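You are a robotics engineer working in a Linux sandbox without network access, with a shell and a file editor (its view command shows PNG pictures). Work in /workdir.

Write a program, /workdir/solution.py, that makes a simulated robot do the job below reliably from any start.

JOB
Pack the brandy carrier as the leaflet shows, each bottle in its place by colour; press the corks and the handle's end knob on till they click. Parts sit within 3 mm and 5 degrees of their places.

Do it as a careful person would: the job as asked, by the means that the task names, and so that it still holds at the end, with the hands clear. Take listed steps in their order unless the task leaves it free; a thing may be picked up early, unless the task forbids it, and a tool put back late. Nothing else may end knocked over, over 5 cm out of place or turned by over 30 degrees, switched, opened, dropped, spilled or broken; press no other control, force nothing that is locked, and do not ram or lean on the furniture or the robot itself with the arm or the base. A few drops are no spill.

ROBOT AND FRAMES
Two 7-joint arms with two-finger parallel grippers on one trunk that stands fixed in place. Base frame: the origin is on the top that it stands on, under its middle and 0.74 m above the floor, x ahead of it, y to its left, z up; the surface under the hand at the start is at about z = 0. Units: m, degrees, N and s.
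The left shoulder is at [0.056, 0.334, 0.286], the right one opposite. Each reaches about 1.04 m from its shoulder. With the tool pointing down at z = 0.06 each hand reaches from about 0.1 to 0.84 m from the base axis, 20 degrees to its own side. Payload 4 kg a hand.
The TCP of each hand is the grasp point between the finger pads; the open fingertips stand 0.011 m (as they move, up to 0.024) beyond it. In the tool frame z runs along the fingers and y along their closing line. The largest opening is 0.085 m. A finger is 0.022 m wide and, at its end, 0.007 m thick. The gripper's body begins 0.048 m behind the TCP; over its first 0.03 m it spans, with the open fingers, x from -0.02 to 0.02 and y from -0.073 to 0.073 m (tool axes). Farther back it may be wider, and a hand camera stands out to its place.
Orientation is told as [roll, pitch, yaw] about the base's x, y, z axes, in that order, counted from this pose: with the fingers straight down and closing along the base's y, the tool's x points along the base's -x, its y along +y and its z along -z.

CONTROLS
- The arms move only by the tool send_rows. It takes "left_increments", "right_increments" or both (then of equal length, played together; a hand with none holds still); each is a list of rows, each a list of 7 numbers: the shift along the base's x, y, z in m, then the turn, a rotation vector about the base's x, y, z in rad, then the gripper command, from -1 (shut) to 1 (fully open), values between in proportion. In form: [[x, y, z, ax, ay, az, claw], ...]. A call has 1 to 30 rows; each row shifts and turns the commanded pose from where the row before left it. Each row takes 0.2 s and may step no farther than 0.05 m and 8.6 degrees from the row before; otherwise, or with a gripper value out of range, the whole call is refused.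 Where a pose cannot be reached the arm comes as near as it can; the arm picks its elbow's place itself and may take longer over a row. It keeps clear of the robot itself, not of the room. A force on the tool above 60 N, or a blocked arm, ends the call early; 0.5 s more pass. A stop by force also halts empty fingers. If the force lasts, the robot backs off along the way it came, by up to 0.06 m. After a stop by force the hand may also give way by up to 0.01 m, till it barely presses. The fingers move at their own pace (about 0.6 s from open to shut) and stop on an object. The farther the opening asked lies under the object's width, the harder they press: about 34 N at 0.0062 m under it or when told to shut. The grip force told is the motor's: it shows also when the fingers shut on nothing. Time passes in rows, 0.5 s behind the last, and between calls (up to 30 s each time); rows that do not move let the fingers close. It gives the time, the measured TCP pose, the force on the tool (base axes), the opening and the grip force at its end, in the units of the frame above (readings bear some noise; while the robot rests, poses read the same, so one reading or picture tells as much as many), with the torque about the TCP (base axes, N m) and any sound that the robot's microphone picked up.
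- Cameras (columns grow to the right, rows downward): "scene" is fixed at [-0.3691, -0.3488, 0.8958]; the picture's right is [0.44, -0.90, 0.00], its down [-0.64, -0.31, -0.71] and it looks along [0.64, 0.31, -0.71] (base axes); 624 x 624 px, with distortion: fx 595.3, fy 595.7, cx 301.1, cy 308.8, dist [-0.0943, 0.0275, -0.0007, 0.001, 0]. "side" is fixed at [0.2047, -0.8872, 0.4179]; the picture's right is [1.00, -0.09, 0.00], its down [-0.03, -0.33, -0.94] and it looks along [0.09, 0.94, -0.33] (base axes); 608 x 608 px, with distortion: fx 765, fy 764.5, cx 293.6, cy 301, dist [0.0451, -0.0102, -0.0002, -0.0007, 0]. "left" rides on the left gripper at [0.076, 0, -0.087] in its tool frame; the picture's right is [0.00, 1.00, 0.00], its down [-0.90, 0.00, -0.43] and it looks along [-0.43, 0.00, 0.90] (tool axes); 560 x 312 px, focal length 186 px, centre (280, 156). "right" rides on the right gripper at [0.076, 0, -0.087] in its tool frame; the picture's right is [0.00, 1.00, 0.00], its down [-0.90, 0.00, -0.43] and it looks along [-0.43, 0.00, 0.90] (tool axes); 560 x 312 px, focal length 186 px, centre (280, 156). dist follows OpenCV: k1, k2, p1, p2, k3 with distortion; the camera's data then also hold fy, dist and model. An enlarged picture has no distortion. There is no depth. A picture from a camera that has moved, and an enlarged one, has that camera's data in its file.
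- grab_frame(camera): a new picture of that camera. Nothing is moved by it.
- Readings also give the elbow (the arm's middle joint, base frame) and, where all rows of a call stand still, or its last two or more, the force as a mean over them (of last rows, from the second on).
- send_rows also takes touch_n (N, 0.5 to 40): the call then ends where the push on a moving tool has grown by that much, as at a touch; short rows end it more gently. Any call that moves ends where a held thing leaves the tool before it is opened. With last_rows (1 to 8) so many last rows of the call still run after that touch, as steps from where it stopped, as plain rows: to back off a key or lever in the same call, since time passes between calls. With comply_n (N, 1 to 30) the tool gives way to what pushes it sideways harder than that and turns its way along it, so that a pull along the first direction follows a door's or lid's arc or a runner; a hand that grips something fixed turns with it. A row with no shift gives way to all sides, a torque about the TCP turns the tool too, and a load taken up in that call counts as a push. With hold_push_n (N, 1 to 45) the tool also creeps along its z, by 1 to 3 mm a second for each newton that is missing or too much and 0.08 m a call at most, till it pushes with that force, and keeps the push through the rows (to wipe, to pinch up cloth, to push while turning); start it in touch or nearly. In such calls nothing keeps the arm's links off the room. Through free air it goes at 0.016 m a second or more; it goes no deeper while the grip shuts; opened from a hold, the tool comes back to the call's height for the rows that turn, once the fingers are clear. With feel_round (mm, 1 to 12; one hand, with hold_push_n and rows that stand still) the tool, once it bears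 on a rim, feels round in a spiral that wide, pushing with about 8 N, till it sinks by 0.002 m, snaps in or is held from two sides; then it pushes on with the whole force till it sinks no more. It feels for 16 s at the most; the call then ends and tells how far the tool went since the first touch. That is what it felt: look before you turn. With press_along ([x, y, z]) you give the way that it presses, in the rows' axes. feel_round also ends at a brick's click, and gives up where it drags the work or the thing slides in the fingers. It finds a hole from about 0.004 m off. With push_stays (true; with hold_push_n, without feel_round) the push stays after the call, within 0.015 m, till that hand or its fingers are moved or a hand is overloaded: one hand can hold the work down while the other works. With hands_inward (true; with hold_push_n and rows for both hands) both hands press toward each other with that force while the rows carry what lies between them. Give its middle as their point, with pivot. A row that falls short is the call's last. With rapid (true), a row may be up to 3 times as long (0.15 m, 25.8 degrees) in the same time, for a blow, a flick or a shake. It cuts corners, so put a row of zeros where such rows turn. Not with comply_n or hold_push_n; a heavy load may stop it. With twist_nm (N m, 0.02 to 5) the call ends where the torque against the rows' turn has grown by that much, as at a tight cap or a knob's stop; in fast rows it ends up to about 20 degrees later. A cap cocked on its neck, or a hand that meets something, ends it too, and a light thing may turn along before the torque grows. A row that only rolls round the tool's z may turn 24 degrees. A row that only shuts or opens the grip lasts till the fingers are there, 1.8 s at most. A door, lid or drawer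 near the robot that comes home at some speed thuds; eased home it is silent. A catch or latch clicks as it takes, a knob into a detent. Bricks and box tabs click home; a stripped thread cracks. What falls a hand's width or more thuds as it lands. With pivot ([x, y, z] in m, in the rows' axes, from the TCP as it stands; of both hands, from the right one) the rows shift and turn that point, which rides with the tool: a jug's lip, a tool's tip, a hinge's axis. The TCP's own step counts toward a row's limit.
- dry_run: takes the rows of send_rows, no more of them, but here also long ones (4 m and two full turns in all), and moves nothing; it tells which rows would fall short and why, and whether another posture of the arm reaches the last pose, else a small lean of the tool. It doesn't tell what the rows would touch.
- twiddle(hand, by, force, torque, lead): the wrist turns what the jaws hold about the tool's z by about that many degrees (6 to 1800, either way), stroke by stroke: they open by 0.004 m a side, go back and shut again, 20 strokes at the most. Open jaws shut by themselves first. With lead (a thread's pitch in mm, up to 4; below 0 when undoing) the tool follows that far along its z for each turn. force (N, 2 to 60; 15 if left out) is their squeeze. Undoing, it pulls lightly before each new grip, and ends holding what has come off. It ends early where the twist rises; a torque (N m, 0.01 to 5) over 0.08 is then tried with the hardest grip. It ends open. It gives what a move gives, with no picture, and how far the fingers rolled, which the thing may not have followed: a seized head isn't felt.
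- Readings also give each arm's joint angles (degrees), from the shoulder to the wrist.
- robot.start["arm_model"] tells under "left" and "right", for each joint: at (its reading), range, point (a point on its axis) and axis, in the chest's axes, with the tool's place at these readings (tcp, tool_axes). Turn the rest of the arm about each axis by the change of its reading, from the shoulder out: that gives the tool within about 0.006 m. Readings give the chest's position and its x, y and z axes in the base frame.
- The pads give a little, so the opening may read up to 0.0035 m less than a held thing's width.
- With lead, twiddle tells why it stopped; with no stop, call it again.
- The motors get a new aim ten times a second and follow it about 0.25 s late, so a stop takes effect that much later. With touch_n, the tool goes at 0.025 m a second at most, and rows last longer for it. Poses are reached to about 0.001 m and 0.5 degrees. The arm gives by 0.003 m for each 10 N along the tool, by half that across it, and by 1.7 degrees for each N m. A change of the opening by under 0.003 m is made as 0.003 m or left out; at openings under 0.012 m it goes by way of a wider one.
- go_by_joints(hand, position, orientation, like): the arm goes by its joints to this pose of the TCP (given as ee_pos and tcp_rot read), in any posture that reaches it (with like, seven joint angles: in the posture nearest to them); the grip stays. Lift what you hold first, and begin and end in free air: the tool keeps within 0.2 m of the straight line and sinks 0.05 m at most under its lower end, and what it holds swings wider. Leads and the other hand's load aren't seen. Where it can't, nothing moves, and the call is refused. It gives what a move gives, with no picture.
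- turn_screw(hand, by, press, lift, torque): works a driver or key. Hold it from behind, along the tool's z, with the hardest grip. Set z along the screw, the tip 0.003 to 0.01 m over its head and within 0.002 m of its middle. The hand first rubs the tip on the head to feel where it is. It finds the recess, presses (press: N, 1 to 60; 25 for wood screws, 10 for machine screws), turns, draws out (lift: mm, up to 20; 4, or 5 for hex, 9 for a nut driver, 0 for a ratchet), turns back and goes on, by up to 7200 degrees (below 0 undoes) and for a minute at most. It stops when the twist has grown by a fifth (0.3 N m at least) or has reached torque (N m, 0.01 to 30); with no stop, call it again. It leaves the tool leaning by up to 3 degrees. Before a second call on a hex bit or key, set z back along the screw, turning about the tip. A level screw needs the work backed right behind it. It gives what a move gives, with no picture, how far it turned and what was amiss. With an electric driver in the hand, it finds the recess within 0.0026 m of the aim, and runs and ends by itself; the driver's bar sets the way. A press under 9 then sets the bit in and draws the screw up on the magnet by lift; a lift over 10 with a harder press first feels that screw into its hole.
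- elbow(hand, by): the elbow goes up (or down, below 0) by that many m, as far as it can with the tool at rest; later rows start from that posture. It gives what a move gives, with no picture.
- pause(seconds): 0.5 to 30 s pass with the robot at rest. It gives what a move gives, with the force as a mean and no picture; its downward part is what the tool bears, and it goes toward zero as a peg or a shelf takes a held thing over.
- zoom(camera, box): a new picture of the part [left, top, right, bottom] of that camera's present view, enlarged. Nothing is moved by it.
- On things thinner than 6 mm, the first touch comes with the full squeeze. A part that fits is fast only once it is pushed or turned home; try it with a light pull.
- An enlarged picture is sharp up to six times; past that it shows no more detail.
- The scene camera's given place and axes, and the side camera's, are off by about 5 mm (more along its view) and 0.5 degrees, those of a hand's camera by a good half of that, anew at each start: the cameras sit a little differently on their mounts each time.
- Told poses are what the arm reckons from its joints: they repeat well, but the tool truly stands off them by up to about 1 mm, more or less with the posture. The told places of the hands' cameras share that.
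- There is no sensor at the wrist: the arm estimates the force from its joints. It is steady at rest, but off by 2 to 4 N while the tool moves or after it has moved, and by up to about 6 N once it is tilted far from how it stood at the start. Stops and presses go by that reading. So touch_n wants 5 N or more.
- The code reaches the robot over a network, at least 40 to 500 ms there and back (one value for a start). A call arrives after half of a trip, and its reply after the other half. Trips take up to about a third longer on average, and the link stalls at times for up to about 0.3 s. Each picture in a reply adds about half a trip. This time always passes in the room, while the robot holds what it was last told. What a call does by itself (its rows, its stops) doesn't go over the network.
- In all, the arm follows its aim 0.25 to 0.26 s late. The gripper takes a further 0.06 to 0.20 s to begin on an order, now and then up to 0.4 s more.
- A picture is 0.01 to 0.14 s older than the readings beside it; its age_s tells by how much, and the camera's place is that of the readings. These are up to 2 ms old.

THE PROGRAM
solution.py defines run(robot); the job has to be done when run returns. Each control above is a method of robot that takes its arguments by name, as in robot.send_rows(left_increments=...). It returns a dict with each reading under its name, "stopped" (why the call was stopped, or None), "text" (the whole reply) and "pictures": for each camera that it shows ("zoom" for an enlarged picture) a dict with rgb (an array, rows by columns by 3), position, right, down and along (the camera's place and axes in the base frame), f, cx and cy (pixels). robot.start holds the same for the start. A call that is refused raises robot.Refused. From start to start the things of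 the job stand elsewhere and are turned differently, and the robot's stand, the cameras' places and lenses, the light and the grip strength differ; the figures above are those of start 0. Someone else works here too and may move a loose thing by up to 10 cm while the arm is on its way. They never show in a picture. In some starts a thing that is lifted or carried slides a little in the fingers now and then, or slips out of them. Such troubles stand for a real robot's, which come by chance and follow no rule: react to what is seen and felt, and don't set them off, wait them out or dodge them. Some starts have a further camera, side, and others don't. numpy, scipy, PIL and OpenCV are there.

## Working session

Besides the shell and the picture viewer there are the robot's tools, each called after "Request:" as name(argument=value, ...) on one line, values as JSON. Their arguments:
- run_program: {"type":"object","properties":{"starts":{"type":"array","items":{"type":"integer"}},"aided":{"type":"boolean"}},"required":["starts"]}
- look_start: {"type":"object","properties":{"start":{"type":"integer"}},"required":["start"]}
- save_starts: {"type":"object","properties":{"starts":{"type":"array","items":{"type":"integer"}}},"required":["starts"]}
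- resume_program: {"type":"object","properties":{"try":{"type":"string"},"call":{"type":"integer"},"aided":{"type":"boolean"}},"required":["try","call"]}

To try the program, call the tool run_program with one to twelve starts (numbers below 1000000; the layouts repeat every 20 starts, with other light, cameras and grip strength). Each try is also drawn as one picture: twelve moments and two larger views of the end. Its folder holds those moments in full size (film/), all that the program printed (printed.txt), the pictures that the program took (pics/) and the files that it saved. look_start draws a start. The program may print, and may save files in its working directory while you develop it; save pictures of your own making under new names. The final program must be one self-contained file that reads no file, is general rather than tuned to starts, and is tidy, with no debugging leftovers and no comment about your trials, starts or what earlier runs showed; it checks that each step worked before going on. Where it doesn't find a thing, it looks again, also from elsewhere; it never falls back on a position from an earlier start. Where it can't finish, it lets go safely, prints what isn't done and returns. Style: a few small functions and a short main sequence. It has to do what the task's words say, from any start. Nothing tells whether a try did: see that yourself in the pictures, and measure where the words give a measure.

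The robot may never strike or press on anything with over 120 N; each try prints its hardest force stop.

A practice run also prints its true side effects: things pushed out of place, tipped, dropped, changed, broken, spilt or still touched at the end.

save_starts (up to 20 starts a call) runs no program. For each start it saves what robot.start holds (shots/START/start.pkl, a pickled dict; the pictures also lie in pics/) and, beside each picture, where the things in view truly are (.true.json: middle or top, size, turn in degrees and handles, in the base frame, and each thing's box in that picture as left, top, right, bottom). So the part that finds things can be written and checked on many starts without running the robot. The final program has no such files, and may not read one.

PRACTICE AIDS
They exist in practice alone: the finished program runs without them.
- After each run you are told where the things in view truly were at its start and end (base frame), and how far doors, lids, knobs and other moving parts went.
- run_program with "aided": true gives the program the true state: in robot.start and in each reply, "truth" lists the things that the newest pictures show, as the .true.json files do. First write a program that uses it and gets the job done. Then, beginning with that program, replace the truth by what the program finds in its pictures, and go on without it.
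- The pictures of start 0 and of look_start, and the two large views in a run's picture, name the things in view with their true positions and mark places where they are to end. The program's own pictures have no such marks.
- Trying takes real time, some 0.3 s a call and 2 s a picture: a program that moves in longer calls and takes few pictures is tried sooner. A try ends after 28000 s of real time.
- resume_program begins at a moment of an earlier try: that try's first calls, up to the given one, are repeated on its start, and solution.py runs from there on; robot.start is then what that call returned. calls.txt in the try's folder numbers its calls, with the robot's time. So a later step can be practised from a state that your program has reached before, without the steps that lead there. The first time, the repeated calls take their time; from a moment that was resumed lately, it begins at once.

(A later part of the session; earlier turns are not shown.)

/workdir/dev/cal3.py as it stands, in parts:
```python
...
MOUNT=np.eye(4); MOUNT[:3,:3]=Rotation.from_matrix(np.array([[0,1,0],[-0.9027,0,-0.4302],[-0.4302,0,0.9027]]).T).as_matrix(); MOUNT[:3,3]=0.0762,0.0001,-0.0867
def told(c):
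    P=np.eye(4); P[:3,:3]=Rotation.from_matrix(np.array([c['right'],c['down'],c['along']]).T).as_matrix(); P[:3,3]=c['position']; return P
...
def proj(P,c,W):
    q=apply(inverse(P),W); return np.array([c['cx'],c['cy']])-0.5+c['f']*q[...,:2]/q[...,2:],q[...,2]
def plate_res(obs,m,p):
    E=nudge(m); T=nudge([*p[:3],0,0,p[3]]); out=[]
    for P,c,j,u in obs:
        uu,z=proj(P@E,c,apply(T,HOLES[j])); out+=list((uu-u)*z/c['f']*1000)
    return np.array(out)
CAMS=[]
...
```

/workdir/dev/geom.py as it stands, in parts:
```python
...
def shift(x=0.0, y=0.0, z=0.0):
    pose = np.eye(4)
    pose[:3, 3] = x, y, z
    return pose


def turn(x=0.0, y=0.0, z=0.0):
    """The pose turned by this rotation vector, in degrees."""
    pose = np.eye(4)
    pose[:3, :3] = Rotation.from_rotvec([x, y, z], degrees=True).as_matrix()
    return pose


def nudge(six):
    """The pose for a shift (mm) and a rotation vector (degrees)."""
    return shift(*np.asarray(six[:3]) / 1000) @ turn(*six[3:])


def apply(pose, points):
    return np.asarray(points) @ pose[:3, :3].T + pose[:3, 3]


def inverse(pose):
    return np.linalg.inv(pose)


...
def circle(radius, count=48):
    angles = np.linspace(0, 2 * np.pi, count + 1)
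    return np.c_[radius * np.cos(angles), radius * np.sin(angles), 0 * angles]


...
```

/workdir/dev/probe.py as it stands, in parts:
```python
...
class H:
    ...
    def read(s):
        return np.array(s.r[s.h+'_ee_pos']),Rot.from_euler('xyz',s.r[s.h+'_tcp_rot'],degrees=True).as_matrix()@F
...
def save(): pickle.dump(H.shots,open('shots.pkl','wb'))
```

```bash
cd /workdir && cat > tmp/a.py <<'EOF'
import sys; sys.path.insert(0,'/workdir/dev')
from cal3 import *
for k in CAMS:
    r=least_squares(lambda x:np.r_[plate_res(k['obs'],x[:6],x[6:]),x[:3]*0.03,x[3:6]*0.3,x[9]*3],np.r_[np.zeros(6),k['C']*1000,0],loss='soft_l1',f_scale=0.3)
    e=r.fun[:-7].reshape(-1,2); ids=np.array([id(o[1]) for o in k['obs']]); u=list(dict.fromkeys(ids))
    print(k['s'],k['h'],[e[ids==i].mean(0) for i in u],np.array([e[ids==i].std(0).mean() for i in u]))
k=CAMS[-1]; c=k['fingers'][0]; P=MOUNT@nudge(r.x[:6])
def back(u,v,ax,val):
    d=P[:3,:3]@[(u/3-c['cx'])/c['f'],(v/3-c['cy'])/c['f'],1]; return (P[:3,3]+d*(val/1000-P[ax,3])/d[ax])*1000
for x in (15,20,25,30): print(back(519,829,0,x),back(675,829,0,x),back(833,875,0,x),back(505,895,0,x))
print([ (c.get('age_s')) for c in k['S']], k['S'][0].keys())
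EOF
python tmp/a.py; grep -n "move" runs/007_start4/printed.txt | cut -c1-150 | head -30
```

```text
0 left [array([0.01, 0.14]), array([0.03, 0.09]), array([ 0.09, -0.18]), array([0.05, 0.06]), array([-0.18, -0.08]), array([-0.05, -1.  ])] [0.07 0.12 0.07 0.04 0.11 0.76]
0 right [array([-0.1 , -0.14]), array([-0.1 , -0.17]), array([0.57, 0.13]), array([-0.16, -0.18]), array([-0.02,  0.38]), array([ 0.08, -0.35])] [0.11 0.13 0.07 0.08 0.05 0.49]
2 left [array([ 0.08, -0.1 ]), array([-0.05, -0.06]), array([-0.04,  0.18]), array([0.02, 0.01]), array([-0.01, -0.01])] [0.02 0.04 0.02 0.01 0.04]
2 right [array([ 0.03, -0.22]), array([-0.07,  0.3 ]), array([ 0.25, -0.28]), array([0.07, 0.34]), array([-0.14,  0.02]), array([-0.11, -1.29])] [0.05 0.07 0.05 0.06 0.09 0.8 ]
4 left [array([-0.06,  0.17]), array([0.08, 0.04]), array([ 0.02, -0.13]), array([0.02, 0.06]), array([-0.13, -0.14]), array([ 0.05, -0.87])] [0.04 0.03 0.02 0.05 0.04 0.75]
4 right [array([ 0.13, -0.  ]), array([-0.02, -0.01]), array([0.  , 0.12]), array([-0.02,  0.  ]), array([-0.07, -0.11]), array([-0.01, -0.72])] [0.03 0.07 0.04 0.05 0.05 0.74]
7 left [array([ 0.01, -0.09]), array([-0.13,  0.01]), array([0.01, 0.07]), array([-0.15,  0.03]), array([ 0.13, -0.01]), array([ 0.11, -0.33])] [0.06 0.09 0.07 0.05 0.06 0.68]
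7 right [array([-0.1 ,  0.05]), array([ 0.14, -0.04]), array([-0.18, -0.02]), array([ 0.03, -0.02]), array([0.04, 0.02]), array([ 0.05, -0.13])] [0.03 0.05 0.04 0.03 0.04 0.33]
[ 15.   -13.45 -50.99] [ 15.    -6.42 -50.97] [ 15.     0.71 -52.86] [ 15.   -13.44 -53.71]
[ 20.   -12.26 -53.88] [ 20.    -5.8  -53.86] [ 20.     0.75 -55.59] [ 20.   -12.25 -56.38]
[ 25.   -11.07 -56.77] [ 25.    -5.18 -56.75] [ 25.     0.79 -58.33] [ 25.   -11.06 -59.05]
[ 30.    -9.87 -59.66] [ 30.    -4.56 -59.64] [ 30.     0.84 -61.07] [ 30.    -9.86 -61.72]
[0.032, 0.029, 0.03, 0.037, 0.039, 0.025, 0.036, 0.042, 0.099, 0.061, 0.091, 0.064, 0.047, 0.097, 0.039, 0.036, 0.017, 0.017, 0.026, 0.028, 0.033, 0.041, 0.025, 0.019, 0.037, 0.046] dict_keys(['position', 'right', 'down', 'along', 'f', 'cx', 'cy', 'age_s', 'rgb', 'tag', 'hand', 'width', 'read', 'cmd'])
1:move l [0.33 0.3  0.38] err [-0.6  0.2 -0.4] [-49 -22 -33 108 -17  77  18] (array([ 2., 73.,  9.]), np.float64(0.14))  [0.4, -2.5, -1.7] 
2:move r [ 0.33 -0.3   0.38] err [ 0.2 -0.2 -0.2] [-10 -17 -12 108  -3  73  -2] (array([-2., 73., -9.]), np.float64(0.04))  [-0.2, 0.5, 2.7] 
3:move l [0.38 0.22 0.38] err [0.3 0.4 0.1] [-24  18 -50  80   3  99 134] (array([  -8.,  100., -148.]), np.float64(0.08))  [-2.3, -0.3, 0.5] 
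4:move r [ 0.38 -0.22  0.38] err [ 0.2  0.3 -0.8] [  4  13 -10  81  -6  99 146] (array([  8., 100., 148.]), np.float64(0.02))  [0.4, 0.0, -0.1] 
5:move l [0.25 0.5  0.38] err [-0.3  0.  -0.1] [-62  -8 -16 100  -2  88  46] (array([  0.,  88., -42.]), np.float64(0.02))  [1.9, -1.1, -0.7] 
6:move r [ 0.292 -0.093  0.163] err [-0.8  0.  -0.4] [ 29  16 -20 119   7  46  97] (array([ -0.,  46., 104.]), np.float64(0.04))  [0.3, 1.2, 1.2] 
7:move r [ 0.287 -0.079  0.125] err [ 0.3 -0.2 -0.4] [ 48  28 -10 111  16  56  22] (array([-10.,  54.,  27.]), np.float64(0.03))  [1.8, 0.2, 0.4] 
8:move r [ 0.282 -0.093  0.163] err [ 0.1 -0.1 -1.1] [ 43  14  -4 120   1  46 -18] (array([  0.,  45., -17.]), np.float64(0.01))  [0.9, 1.6, 1.3] 
9:move r [ 0.267 -0.078  0.22 ] err [-0.3 -0.3 -0.3] [ 57   9  -4 116  13  57 -98] (array([-12.,  56., -97.]), np.float64(0.01))  [0.5, 2.0, 1.6] 
10:move r [ 0.287 -0.085  0.163] err [ 0.6  0.3 -0.1] [  54   15    8  119   -3   46 -134] (array([  -0.,   46., -137.]), np.float64(0.01))  [1.4, 0.8
11:move r [ 0.368 -0.09   0.205] err [ 0.4  0.1 -0.4] [ 26  30  -5  90  -8  77 -29] (array([ 10.,  78., -26.]), np.float64(0.02))  [1.6, 1.0, 0.4] 
12:move r [ 0.25 -0.5   0.38] err [ 0.7  0.2 -0.7] [-18  -9  20 101   3  88  37] (array([ 0., 88., 42.]), np.float64(0.03))  [3.9, -0.2, 0.9] 
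13:move l [ 0.292 -0.087  0.163] err [-0.9  0.1 -0. ] [ 30  42 -53  92  36  65  58] (array([  0.,  56., -89.]), np.float64(0.16))  [-0.5, -0.4, 0.1] 
14:move l [ 0.287 -0.101  0.125] err [-0.1  0.6 -0.9] [ 48  49 -34  77  30  78   3] (array([  6.,  72., -21.]), np.float64(0.11))  [0.7, -1.4, -0.3] 
15:move l [ 0.282 -0.087  0.163] err [-0.4  0.7 -0.4] [ 46  33 -24  93  15  57 -45] (array([-0., 56., 32.]), np.float64(0.07))  [-3.0, 0.7, 0.3] 
16:move l [ 0.267 -0.102  0.22 ] err [-0.8  0.4 -0.5] [  66   29   -8   86   14   68 -108] (array([ 11.,  68., 105.]), np.float64(0.02))  [0.5, -0.5, 
17:move l [ 0.287 -0.095  0.163] err [-0.4  0.5 -0.1] [  63   31    2   92   -2   57 -150] (array([  0.,  57., 152.]), np.float64(0.0))  [-0.2, -0.4, 
18:move l [ 0.368 -0.09   0.205] err [-0.1  0.3 -0.8] [ 35  46 -23  63   0  86 -52] (array([-14.,  87.,  43.]), np.float64(0.06))  [-1.3, 1.4, 1.6] 
```

```bash
cd /workdir && cat > dev/cal4.py <<'EOF'
import sys; sys.path.insert(0,'/workdir/dev')
from cal3 import *
from PIL import Image
SEG=np.array([
 [[-10.6,42.5,-24],[-10.3,42.5,5]],   # pad far edge
 [[-5,42.5,10.8],[5,42.5,10.8]],      # tip
 [[9,44.5,10.4],[9,49,10.4]],         # top
 [[11,44.5,-26.2],[11,48.3,-26.2]],   # near back
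 [[-19.5,47,-26.3],[-19.5,38,-36.8]], # knuckle
 [[25,6,-56.8],[25,10.5,-56.8]],      # palm flat
 [[25,4.8,-57.0],[25,1,-58.1]],       # palm v
 [[25,11.2,-57.1],[25,11.2,-58.7]],   # palm side
 [[11,49,-22],[11,49.5,-2]],          # pad outer near edge
])
if len(sys.argv)>1: SEG=SEG[[int(a) for a in sys.argv[1].split(',')]]
NP=[24,10,6,8,14,8,8,5,14]
if len(sys.argv)>1: NP=[NP[int(a)] for a in sys.argv[1].split(',')]
def pts(seg):
    P=np.concatenate([np.linspace(a,b,n) for (a,b),n in zip(seg,NP)]); T=np.concatenate([np.tile(b-a,(n,1)) for (a,b),n in zip(seg,NP)])
    return np.r_[P,P*[1,-1,1]]/1000,np.r_[T,T*[1,-1,1]]/1000
def measure(c,m,seg,K):
    P,T=pts(seg); C=MOUNT@nudge(m); u,z=proj(C,c,P); t=proj(C,c,P+0.01*T)[0]-u; n=t[:,::-1]*[1,-1]; n/=np.linalg.norm(n,axis=1)[:,None]
    lab=cv2.GaussianBlur(c['rgb'].astype(np.float32),(0,0),0.8)
    g=u[:,None]+n[:,None]*np.arange(-K-1,K+2)[:,None]; ok=(g.min((1,2))>0)&(g[...,0].max(1)<559)&(g[...,1].max(1)<311)
    s=cv2.remap(lab,g[...,0].astype(np.float32),g[...,1].astype(np.float32),cv2.INTER_LINEAR); G=np.linalg.norm(s[:,2:]-s[:,:-2],axis=2)
    j=np.argmax(G,1); ok&=(j>0)&(j<2*K)&(G.max(1)>15); j=np.clip(j,1,2*K-1); r=np.arange(len(j)); a,b,d=G[r,j-1],G[r,j],G[r,j+1]
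    return ok,u+n*(j-K+0.5*(a-d)/(a-2*b+d-1e-9))[:,None],n
def fres(c,m,seg,o):
    u,z=proj(MOUNT@nudge(m),c,pts(seg)[0]); return ((u-o[1])*o[2]).sum(1)*z/c['f']*1000*o[0]
for k in CAMS:
    last=k['obs'][-1][1]; k['obs']=[o for o in k['obs'] if o[1] is not last]
    r=least_squares(lambda x:np.r_[plate_res(k['obs'],x[:6],x[6:]),x[:3]*0.03,x[3:6]*0.3,x[9]*3],np.r_[np.zeros(6),k['C']*1000,0],loss='soft_l1',f_scale=0.3); k['x']=r.x; k['xp']=r.x.copy(); k['rp']=r.fun[:-7].std()
seg=SEG.copy()
def fingercal(c,seg,m,Ks):
    for K in Ks:
        o=measure(c,m,seg,K); m=least_squares(lambda m:np.r_[fres(c,m,seg,o),m[:3]*0.02,m[3:]*0.2],m,loss='soft_l1',f_scale=0.05).x
    return m,fres(c,m,seg,o)[o[0]]
for k in CAMS:
    m=k['x'][:6] if len(k['obs'])>20 else k['x'][:6]*[1,1,0,1,1,1]
    k['x'][:6]=fingercal(k['fingers'][0],seg,m,(14,8,5))[0]
n=len(CAMS)
for K in (5,3,2):
    O=[[measure(c,k['x'][:6],seg,K) for c in k['fingers']] for k in CAMS]
    def res(x):
        sg=x[10*n:].reshape(SEG.shape); out=[(sg-SEG).ravel()*0.1,(sg[0:2,:,1]-42.5).ravel()*1]
        for i,k in enumerate(CAMS):
            y=x[10*i:10*i+10]; out+=[plate_res(k['obs'],y[:6],y[6:])*0.5,y[9:]*2]+[fres(c,y[:6],sg,o) for c,o in zip(k['fingers'],O[i])]
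        return np.concatenate(out)
    r=least_squares(res,np.r_[np.concatenate([k['x'] for k in CAMS]),seg.ravel()],loss='soft_l1',f_scale=0.1,max_nfev=12); seg=r.x[10*n:].reshape(SEG.shape)
    for i,k in enumerate(CAMS): k['x']=r.x[10*i:10*i+10]
print(seg.reshape(len(seg),6))
ims=[]
for k in CAMS:
    print(k['s'],k['h'],'joint',k['x'][:6],'plate',k['xp'][:6],k['x'][6:9]-k['C']*1000,'rms plate-only %.2f joint %.2f'%(k['rp'],plate_res(k['obs'],k['x'][:6],k['x'][6:]).std()))
    for c in k['fingers']:
        m,e=fingercal(c,seg,k['x'][:6],(4,3,2)); r=least_squares(lambda p:plate_res(k['obs'],m,p),k['x'][6:])
        print('      finger',m-k['x'][:6],'med %.3f n %d'%(np.median(abs(e)),len(e)),'plate rms %.2f'%r.fun.std(),r.x-k['x'][6:])
    c=k['fingers'][0]; im=cv2.resize(c['rgb'],None,fx=2,fy=2)
    for a in proj(MOUNT@nudge(k['x'][:6]),c,pts(seg)[0])[0]: cv2.circle(im,(int(a[0]*2+1),int(a[1]*2+1)),1,(255,0,0),-1)
    ims.append(im)
Image.fromarray(np.vstack([np.hstack(ims[i:i+2]) for i in (0,2)])).resize((1800,1003)).save('/workdir/tmp/m.png')
pickle.dump({(k['s'],k['h']):k['x'] for k in CAMS},open('/workdir/tmp/mounts.pkl','wb'))
EOF
time python dev/cal4.py
```

```text
[[-10.59  42.52 -24.65 -10.36  42.42   4.7 ]
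 [ -4.79  42.42  11.42   5.22  42.44  11.46]
 [ 11.25  44.39   8.11  10.93  48.98   8.66]
 [ 12.07  44.52 -26.34  12.38  48.36 -26.68]
 [-21.17  46.18 -26.43 -21.08  37.41 -36.73]
 [ 13.86   5.95 -49.67  11.82  10.46 -48.41]
 [ 11.6    3.97 -49.28  11.74   0.2  -50.37]
 [ 23.08  11.98 -57.62  23.91  11.77 -59.12]
 [ 11.26  49.11 -22.5   11.34  49.04  -2.2 ]]
0 left joint [-0.61 -0.77 -3.25 -0.06  0.11  0.09] plate [-0.46 -1.08 -1.44  0.03  0.06  0.11] [ 1.02  1.36 -1.17] rms plate-only 0.11 joint 0.20
      finger [ 0.08 -0.08  0.02 -0.05 -0.02  0.03] med 0.013 n 150 plate rms 0.22 [-0.03 -0.05  0.34 -0.02]
      finger [-0.14 -0.03 -0.01 -0.01  0.04 -0.03] med 0.018 n 149 plate rms 0.20 [ 0.01 -0.04  0.06  0.06]
0 right joint [-2.94 -1.71 -0.47 -0.28 -0.13  0.03] plate [-3.13  0.83 -1.13  0.21 -0.09  0.08] [-0.13  0.87  0.5 ] rms plate-only 0.27 joint 0.30
      finger [-0.01 -0.08  0.02 -0.06 -0.01 -0.02] med 0.015 n 153 plate rms 0.32 [-0.12  0.1   0.39  0.03]
      finger [ 0.05 -0.04 -0.01 -0.02 -0.01  0.01] med 0.015 n 149 plate rms 0.29 [-0.09  0.06  0.09  0.  ]
2 left joint [-1.62  1.76  0.61 -0.16  0.45  0.24] plate [ 1.1   1.82 -1.57 -0.07  0.25 -0.05] [ 1.35 -0.4   4.04] rms plate-only 0.06 joint 0.11
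      finger [ 0.81  0.11 -0.12  0.07 -0.43 -0.02] med 0.024 n 90 plate rms 0.89 [-2.59  0.81  2.23 -0.23]
      finger [ 0.1  -0.82  0.24 -0.48 -0.21 -0.29] med 0.032 n 81 plate rms 0.99 [ 0.13  0.41  7.63 -0.07]
2 right joint [ 5.76 -1.54  2.67 -0.03 -0.23 -0.09] plate [ 5.42 -3.32  2.89 -0.42 -0.17  0.11] [-0.56 -0.9   0.41] rms plate-only 0.16 joint 0.20
      finger [-0.11  0.41 -0.14  0.26  0.03 -0.05] med 0.017 n 147 plate rms 0.42 [ 0.17 -0.13 -1.54  0.1 ]
      finger [ 0.02  0.28 -0.08  0.17 -0.01 -0.01] med 0.018 n 146 plate rms 0.32 [ 0.12 -0.08 -0.99  0.05]
4 left joint [ 1.52 -1.19  0.81  0.3   0.37 -0.27] plate [ 1.57 -1.83  0.93  0.17  0.39 -0.35] [ 1.43  0.65 -0.95] rms plate-only 0.10 joint 0.11
      finger [ 0.21 -0.03  0.03 -0.03 -0.09  0.05] med 0.023 n 154 plate rms 0.17 [-0.04  0.02  0.2  -0.12]
      finger [-0.14  0.11 -0.01  0.08  0.05 -0.05] med 0.021 n 148 plate rms 0.15 [ 0.05  0.02 -0.52  0.02]
4 right joint [-3.64  0.56 -1.58  0.08 -0.29 -0.01] plate [-3.24  1.72 -2.26  0.27 -0.33 -0.12] [0.91 0.54 1.03] rms plate-only 0.08 joint 0.12
      finger [ 0.02  0.02 -0.   -0.   -0.03 -0.04] med 0.015 n 153 plate rms 0.18 [-0.02  0.02  0.03 -0.02]
      finger [-0.08 -0.09  0.01 -0.07  0.   -0.07] med 0.016 n 151 plate rms 0.22 [-0.06  0.04  0.41  0.03]
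7 left joint [-1.54 -1.68  5.6  -0.26  0.19 -0.14] plate [-2.05 -0.46  4.23 -0.12  0.32 -0.17] [ 0.78 -1.49  0.13] rms plate-only 0.09 joint 0.13
      finger [ 0.42  0.15 -0.02  0.09 -0.16  0.09] med 0.020 n 121 plate rms 0.20 [ 0.03  0.1  -0.59 -0.17]
      finger [ 0.45  0.52 -0.2   0.34 -0.2   0.08] med 0.027 n 134 plate rms 0.44 [ 0.18  0.24 -2.   -0.19]
7 right joint [ 0.17 -0.91  0.48 -0.09 -0.05 -0.08] plate [ 1.18 -0.16 -0.17  0.01 -0.26 -0.07] [0.56 0.39 0.51] rms plate-only 0.09 joint 0.13
      finger [-0.06  0.06 -0.04  0.04  0.01 -0.03] med 0.019 n 176 plate rms 0.15 [-0.01 -0.02 -0.29  0.06]
      finger [-0.14 -0.02 -0.01  0.    0.05 -0.03] med 0.025 n 173 plate rms 0.13 [-0.03 -0.02 -0.07  0.07]
real	0m24.742s
user	0m29.390s
sys	0m0.204s
```

View /workdir/tmp/m.png

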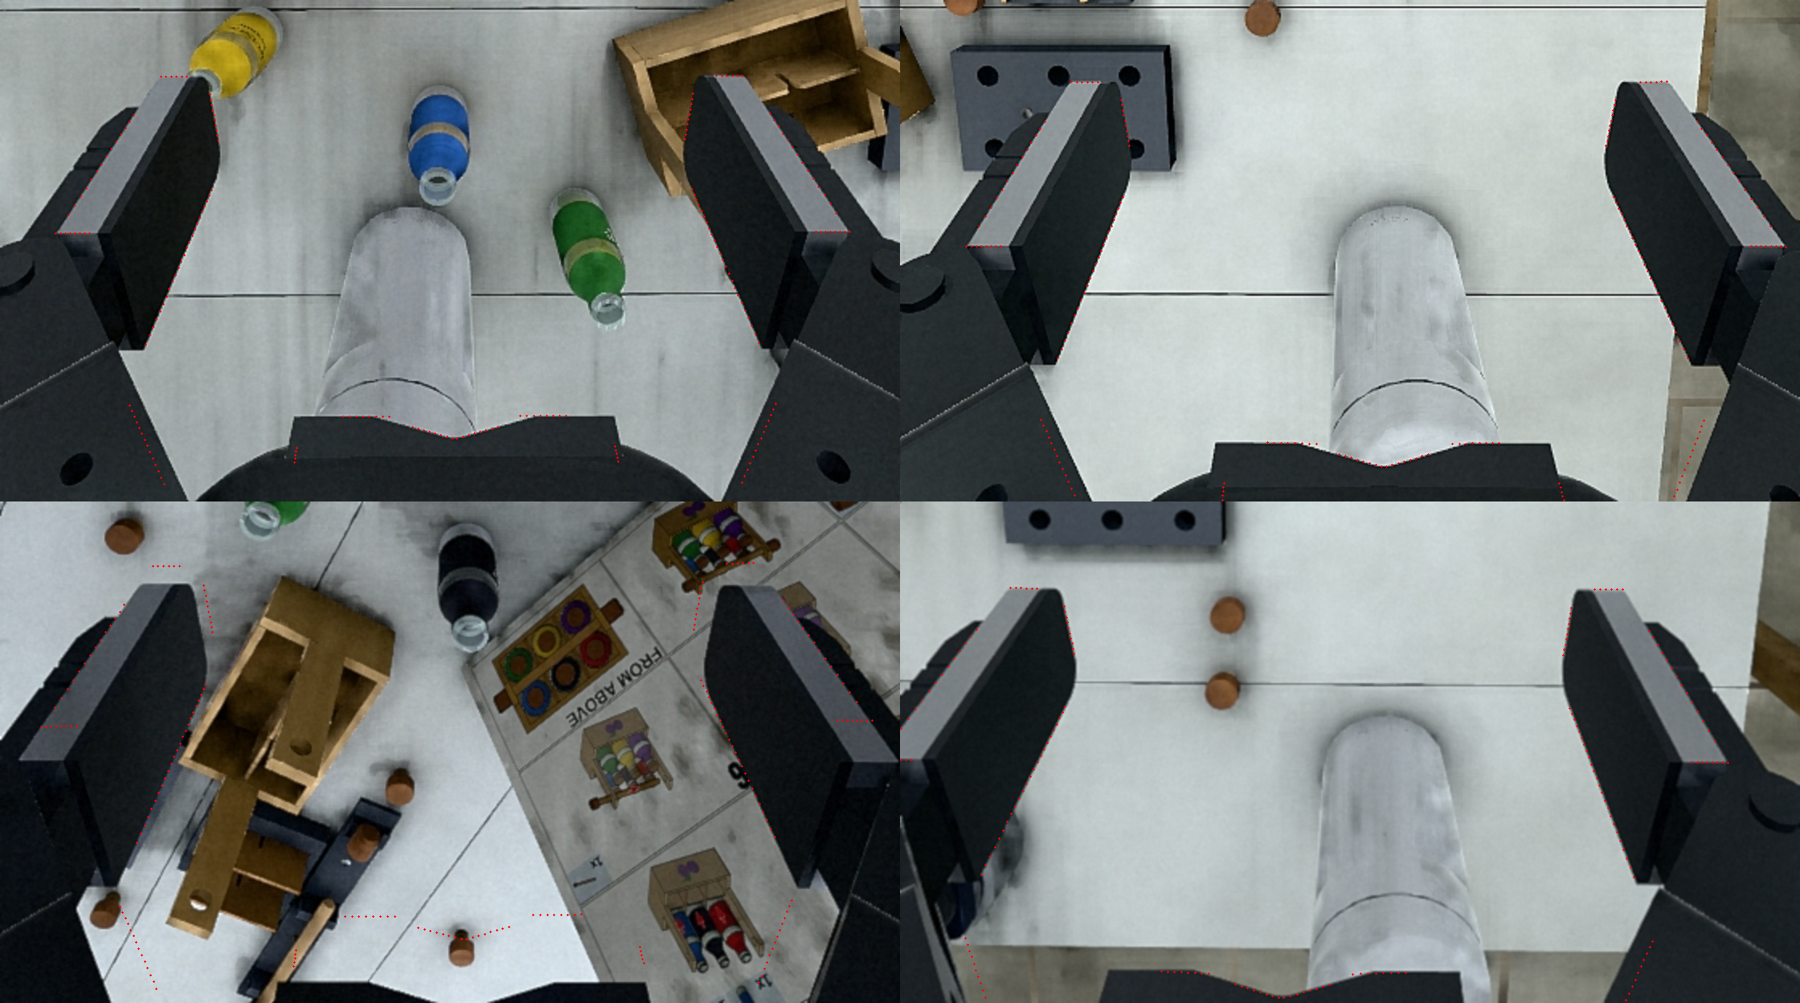

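```bash
cd /workdir && python - <<'EOF'
import re,sys,pickle
sys.path.insert(0,'dev')
from cal3 import *
k=CAMS[-1]; c=k['fingers'][0]; P=MOUNT@nudge(pickle.load(open('tmp/mounts.pkl','rb'))[7,'right'][:6])
def back(u,v,ax,val):
    d=P[:3,:3]@[(u/3-c['cx'])/c['f'],(v/3-c['cy'])/c['f'],1]; return (P[:3,3]+d*(val/1000-P[ax,3])/d[ax])*1000
for name,l,r,ax,val in [('kn',(195,750),(1483,753),0,19.5),('kn2',(268,933),(1403,933),0,19.5),('kn',(195,750),(1483,753),0,-19.5),('kn2',(268,933),(1403,933),0,-19.5),('palm',(519,829),(1152,831),0,12),('palm2',(675,829),(995,831),0,12),('palm3',(830,875),(836,875),0,12),('palm4',(505,895),(1166,897),0,12),('palm4',(505,895),(1166,897),2,-48.5),('fol',(10,457),(1665,457),0,7),('fol',(100,335),(1575,335),0,7)]:
    print(name,back(*l,ax,-val if ax==1 else val),back(*r,ax,val))
EOF
```

```text
kn [ 19.5  -28.27 -49.53] [ 19.5   28.69 -49.55]
kn2 [ 19.5  -22.17 -56.73] [ 19.5   22.39 -56.65]
kn [-19.5  -47.68 -24.79] [-19.5   48.02 -24.82]
kn2 [-19.5  -37.43 -36.89] [-19.5   37.45 -36.75]
palm [ 12.   -14.95 -48.5 ] [ 12.    15.06 -48.53]
palm2 [ 12.    -7.55 -48.48] [ 12.     7.62 -48.55]
palm3 [ 12.    -0.18 -50.49] [ 12.     0.1  -50.49]
palm4 [ 12.   -14.95 -51.36] [ 12.    15.09 -51.38]
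palm4 [  6.64 -16.2  -48.5 ] [  6.59  16.32 -48.5 ]
fol [  7.   -55.94 -21.71] [  7.    56.18 -21.46]
fol [  7.   -55.86 -10.04] [ 7.   56.02 -9.77]
```

```bash
cd /workdir && python - <<'EOF'
s=open('dev/cal4.py').read()
a=s.index('SEG=np.array(['); b=s.index('def pts')
s=s[:a]+'''SEG=np.array([
 [[-10.6,42.5,-24],[-10.4,42.5,4]],   # pad far edge
 [[-5,42.5,11.4],[5,42.5,11.4]],      # tip
 [[9,44.5,10.6],[9,49,10.6]],         # top
 [[11,44.5,-25.6],[11,48.3,-25.6]],   # near back
 [[-19.5,47,-25.7],[-19.5,37.4,-36.8]], # knuckle
 [[12,8.2,-48.5],[12,14.4,-48.5]],      # palm flat
 [[12,6.8,-48.7],[12,1,-50.25]],       # palm v
 [[12,15,-48.9],[12,15,-51]],   # palm side
 [[11,49,-22],[11,49,-2]],          # pad outer near edge
 [[7,56,-21],[7,56,-11]],          # follower
])
NP=[24,10,6,8,14,8,8,5,14,10]
'''+s[b:]
s=s.replace('''    m=k['x'][:6] if len(k['obs'])>20 else k['x'][:6]*[1,1,0,1,1,1]
    k['x'][:6]=fingercal(k['fingers'][0],seg,m,(14,8,5))[0]''','''    k['x'][:6]=fingercal(k['fingers'][0],seg,coarse(k['fingers'][0]),(8,5))[0]''')
s=s.replace('seg=SEG.copy()','''seg=SEG.copy()
def coarse(c):
    g=cv2.GaussianBlur(np.sqrt(c['rgb'].mean(2)).astype(np.float32),(0,0),2); e=np.minimum(np.hypot(*np.gradient(g)),0.4); P=pts(SEG)[0]; best=(0,)
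    for a in np.arange(-10,10.1,0.7):
      for b in np.arange(-10,10.1,0.7):
        for d in np.arange(-10,10.1,2):
            u=proj(MOUNT@shift(a/1e3,b/1e3,d/1e3),c,P)[0].astype(np.float32); v=cv2.remap(e,u[None,:,0],u[None,:,1],1).sum()
            if v>best[0]: best=v,a,b,d
    return np.r_[best[1:],0,0,0]''')
open('dev/cal4.py','w').write(s)
EOF
time python dev/cal4.py
```

```text
[[-10.79  42.48 -24.55 -10.72  42.47   3.45]
 [ -4.92  42.45  11.17   5.06  42.46  11.17]
 [ 10.87  45.08   7.99  10.2   49.48   8.94]
 [ 11.    44.49 -26.01  11.1   48.28 -26.12]
 [-20.5   46.94 -25.94 -19.72  37.43 -37.13]
 [  9.57   8.24 -47.64   9.7   14.44 -47.71]
 [  9.97   6.64 -48.21  10.02   0.85 -49.8 ]
 [ 10.55  15.26 -49.25  10.44  15.37 -51.47]
 [ 11.14  48.98 -22.08  11.16  48.99  -2.1 ]
 [  7.09  55.86 -21.14   7.17  55.79 -11.23]]
0 left joint [-0.58 -0.12 -3.53  0.07  0.1   0.1 ] plate [-0.46 -1.08 -1.44  0.03  0.06  0.11] [ 1.03  1.37 -0.95] rms plate-only 0.11 joint 0.19
      finger [ 0.05  0.01  0.01  0.   -0.01  0.02] med 0.015 n 184 plate rms 0.18 [ 0.02 -0.02 -0.01 -0.01]
      finger [-0.05  0.04 -0.02  0.03  0.01 -0.02] med 0.015 n 181 plate rms 0.19 [ 0.04  0.01 -0.2   0.03]
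0 right joint [-2.93 -1.13 -0.67 -0.19 -0.14  0.03] plate [-3.13  0.83 -1.13  0.21 -0.09  0.08] [-0.12  0.86  0.83] rms plate-only 0.27 joint 0.29
      finger [-0.03 -0.12  0.03 -0.08 -0.   -0.02] med 0.022 n 182 plate rms 0.33 [-0.13  0.11  0.52  0.03]
      finger [-0.   -0.05 -0.   -0.02  0.01  0.  ] med 0.020 n 178 plate rms 0.28 [-0.09  0.06  0.12  0.02]
2 left joint [-1.36  0.11  5.23  0.04  0.09 -0.16] plate [ 1.1   1.82 -1.57 -0.07  0.25 -0.05] [-0.17  0.13 -0.05] rms plate-only 0.06 joint 0.12
      finger [ 0.09 -0.07  0.01 -0.05 -0.04  0.02] med 0.015 n 158 plate rms 0.18 [-0.19  0.04  0.73 -0.04]
      finger [ 0.13 -0.02  0.02 -0.02 -0.05  0.02] med 0.016 n 153 plate rms 0.20 [-0.33  0.07  0.46 -0.04]
2 right joint [ 5.77 -0.98  2.41  0.07 -0.23 -0.09] plate [ 5.42 -3.32  2.89 -0.42 -0.17  0.11] [-0.56 -0.9   0.72] rms plate-only 0.16 joint 0.21
      finger [ 0.03  0.27 -0.05  0.17 -0.03 -0.02] med 0.013 n 169 plate rms 0.34 [ 0.13 -0.08 -1.05  0.05]
      finger [ 0.03  0.11 -0.    0.07 -0.01  0.01] med 0.012 n 165 plate rms 0.25 [ 0.07 -0.05 -0.43  0.04]
4 left joint [ 1.48 -0.67  0.57  0.38  0.38 -0.28] plate [ 1.57 -1.83  0.93  0.17  0.39 -0.35] [ 1.43  0.65 -0.61] rms plate-only 0.10 joint 0.12
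      finger [ 0.13 -0.07  0.02 -0.05 -0.05  0.03] med 0.023 n 182 plate rms 0.16 [-0.05 -0.01  0.35 -0.09]
      finger [ 0.02 -0.09  0.01 -0.05 -0.02 -0.01] med 0.023 n 171 plate rms 0.15 [-0.04 -0.02  0.3  -0.03]
4 right joint [-3.84  1.23 -1.86  0.2  -0.23 -0.08] plate [-3.24  1.72 -2.26  0.27 -0.33 -0.12] [0.91 0.5  1.27] rms plate-only 0.08 joint 0.11
      finger [ 0.12  0.07 -0.    0.04 -0.06  0.01] med 0.013 n 183 plate rms 0.14 [ 0.02  0.01 -0.25 -0.04]
      finger [ 0.05 -0.05 -0.01 -0.03 -0.04 -0.02] med 0.012 n 181 plate rms 0.16 [-0.02  0.04  0.13 -0.  ]
7 left joint [-1.53 -1.13  5.32 -0.16  0.18 -0.14] plate [-2.05 -0.46  4.23 -0.12  0.32 -0.17] [ 0.79 -1.49  0.44] rms plate-only 0.09 joint 0.13
      finger [ 0.46  0.1  -0.01  0.06 -0.18  0.09] med 0.025 n 152 plate rms 0.20 [ 0.    0.1  -0.38 -0.19]
      finger [ 0.42  0.34 -0.07  0.23 -0.18  0.08] med 0.023 n 152 plate rms 0.34 [ 0.12  0.19 -1.46 -0.18]
7 right joint [ 0.11 -0.39  0.22 -0.01 -0.03 -0.09] plate [ 1.18 -0.16 -0.17  0.01 -0.26 -0.07] [0.55 0.38 0.89] rms plate-only 0.09 joint 0.13
      finger [ 0.07  0.05 -0.03  0.03 -0.04 -0.  ] med 0.017 n 212 plate rms 0.14 [-0.01  0.01 -0.15  0.02]
      finger [-0.04 -0.06  0.01 -0.03  0.01 -0.01] med 0.025 n 204 plate rms 0.14 [-0.05  0.01  0.14  0.05]
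real	0m28.745s
user	0m33.413s
sys	0m0.184s
```

```bash
cd /workdir
python - <<'EOF'
import pickle,numpy as np,cv2,json
from PIL import Image
S=pickle.load(open('runs/007_start0/shots.pkl','rb'))
sc=pickle.load(open('shots/0/start.pkl','rb'))['pictures']
a=cv2.resize(sc['scene']['rgb'][80:320,60:300],None,fx=4,fy=4,interpolation=cv2.INTER_CUBIC)
b=cv2.resize(sc['side']['rgb'][0:480,200:600],None,fx=2,fy=2,interpolation=cv2.INTER_CUBIC)
Image.fromarray(np.hstack([a,b])).save('tmp/m.png')
print([t['name'] for t in json.load(open('shots/0/pics/000_scene.true.json'))['things']])
EOF
```

```text
['bottle carrier', 'divider card', 'divider card', 'plum brandy bottle', 'quince brandy bottle', 'sage brandy bottle', 'cherry liqueur bottle', 'walnut liqueur bottle', 'fig brandy bottle', 'handle rod', 'cork', 'cork', 'cork', 'cork', 'cork', 'cork']
```

View /workdir/tmp/m.png

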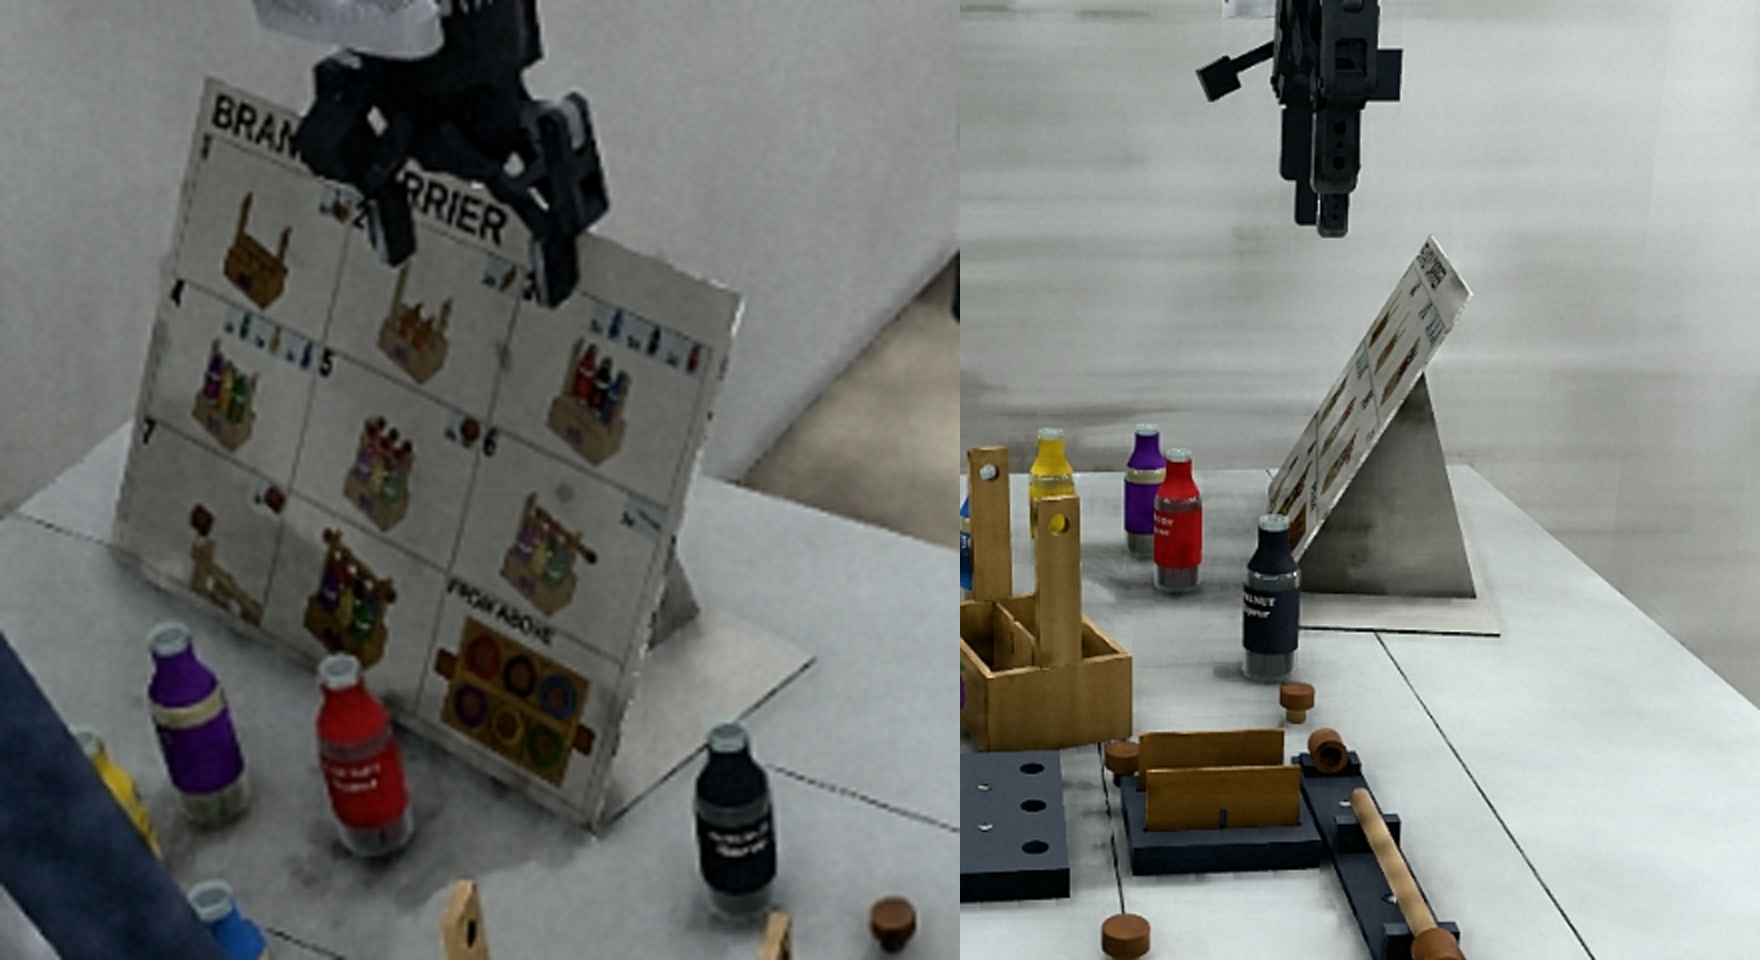

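```bash
cd /workdir && cat > tmp/a.py <<'EOF'
import sys; sys.path.insert(0,'/workdir/dev')
from cal3 import *
from PIL import Image
sc=pickle.load(open('shots/0/start.pkl','rb'))['pictures']
def pr(c,W):
    q=apply(inverse(told(c)),W); K=np.array([[c['f'],0,c['cx']],[0,c.get('fy',c['f']),c['cy']],[0,0,1]])
    return cv2.projectPoints(q.reshape(-1,3),np.zeros(3),np.zeros(3),K,np.array(c.get('dist',np.zeros(5)),float))[0][:,0]
def model(x):
    P=shift(x[0],x[1])@turn(z=x[2]*100); w,L,t,d=x[3:7]; t=np.radians(t*100)
    return apply(P,[[L*np.sin(t),w,L*np.cos(t)],[L*np.sin(t),-w,L*np.cos(t)],[0,-w,0.002],[0,w,0.002],[d,-w,0.002]])
A=np.array([(207,77),(745,292),(595,830),(110,548),(815,657)])/4+[60,80]; B=np.array([(470,237),(513,293),(539,633)])/2+[200,0]
r=least_squares(lambda x:np.r_[(pr(sc['scene'],model(x))-A).ravel(),(pr(sc['side'],model(x)[[0,1,4]])-B).ravel()],[0.43,0.4,0,0.17,0.3,0.3,0.15]); print(np.round(r.x*1000),r.fun)
x=r.x; P=shift(x[0],x[1])@turn(z=x[2]*100)@turn(y=x[5]*100)
Z,Y=np.mgrid[0.36:-0.02:-0.0005,0.2:-0.2:-0.0005]; u=pr(sc['scene'],apply(P,np.stack([0*Y,Y,Z],-1))).reshape(*Y.shape,2).astype(np.float32)-0.5
im=cv2.remap(sc['scene']['rgb'],u[...,0],u[...,1],cv2.INTER_CUBIC); im=(255*(im/255)**0.7).astype(np.uint8)
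for a in range(0,800,100): im[:,a]=0,255,255
for a in range(20,760,100): im[a]=0,255,255
S=pickle.load(open('runs/006_start1/shots.pkl','rb'))
b=np.vstack([S[i]['rgb'] for i in (10,12)]+[np.zeros((im.shape[0]-624,560,3),np.uint8)]);c=np.vstack([S[i]['rgb'] for i in (8,14)]+[np.zeros((im.shape[0]-624,560,3),np.uint8)])
Image.fromarray(np.hstack([im,b,c])).save('tmp/m.png')
EOF
python tmp/a.py; cat dev/dims2.py
```

```text
[ 447.  461. -115.  216.  296.  298.  185.] [-0.75  2.85  0.27  4.99  1.07  0.5  -0.25  0.71  0.09  1.3   2.33 -4.31  0.66 -1.23  0.64 -6.92]
from dims import *
def turned(prof,rings=()):
    return Shape(profile=prof,edges=[apply(shift(z=z),circle(r,32)) for r,z in list(prof)+list(rings)])
def cork(x,y,z,rs,hs,rh,hc,rt): return turned([(rs,0),(rs,hs),(rh,hs),(rh,hc),(rt,hc+0.001)]),shift(x,y,z)
fitdims(cork,dict(x=381,y=-269,z=1.5,rs=6.3,hs=13,rh=12,hc=24,rt=11),[17,18,19],'k',ranges=(2.5,2,1.5,1,0.6,0.4))
def knob(x,y,z,r,l,c,rt,rm): return turned([(r,0),(r,l-abs(c)-1e-5),(rt,l)],[(rm,0)]),shift(x,y,z)@turn(x=-90)
fitdims(knob,dict(x=501,y=-122,z=27,r=11,l=24,c=3,rt=8,rm=7.5),[10,11,12,13],'n',ranges=(3,2.5,2,1.5,1,0.6,0.4))
def rod(x,y,z,yaw,r,rk,lk,c,rt,L,tc,tr): return turned([(rt,0),(rk,abs(c)+1e-5),(rk,lk),(r,lk),(r,L-abs(tc)-1e-5),(tr,L)]),shift(x,y,z)@turn(z=yaw*1000)@turn(x=-90)
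fitdims(rod,dict(x=501,y=-340.5,z=27,yaw=0.5,r=6,rk=11,lk=20,c=2,rt=9,L=181,tc=2,tr=4.5),[8,9,14,15,16],'r',ranges=(3,2.5,2,1.5,1,0.6))
def cards(x,y,z,yaw,l,t,gap,X,Y,H):
    b=[span(l,(s*gap-t,s*gap+t),(0,0.054)) for s in(-1,1)]+[span(X,Y,(0,H))]; e=[rectangle(X,Y,H),rectangle(X,Y,0)]
    for s in(-1,1): e+=[rectangle(l,(s*gap-t,s*gap+t),0.054),*uprights(l,(s*gap-t,s*gap+t),(H,0.054))]
    return Shape(b,edges=e),shift(x,y,z)@turn(z=yaw*1000)
fitdims(cards,dict(x=420,y=-150,z=1.5,yaw=0.5,l=43,t=1.5,gap=25,X=51,Y=45,H=20),[8,9,15],'d',ranges=(3,2.5,2,1.5,1,0.6))
def bottle(x,y,z,r,hb,hn,rn,hl,rl,ri): return turned([(r,0),(r,hb),(rn,hn),(rn,min(hl,0.1175)),(rl,min(hl,0.1175)),(rl,0.118)],[(ri,0.118)]),shift(x,y,z)
fitdims(bottle,dict(x=439,y=121,z=1.5,r=20,hb=76,hn=95,rn=9.5,hl=112,rl=10.5,ri=7.5),[29,30,31,24],'b',ranges=(3,2.5,2,1.5,1,0.6))
```

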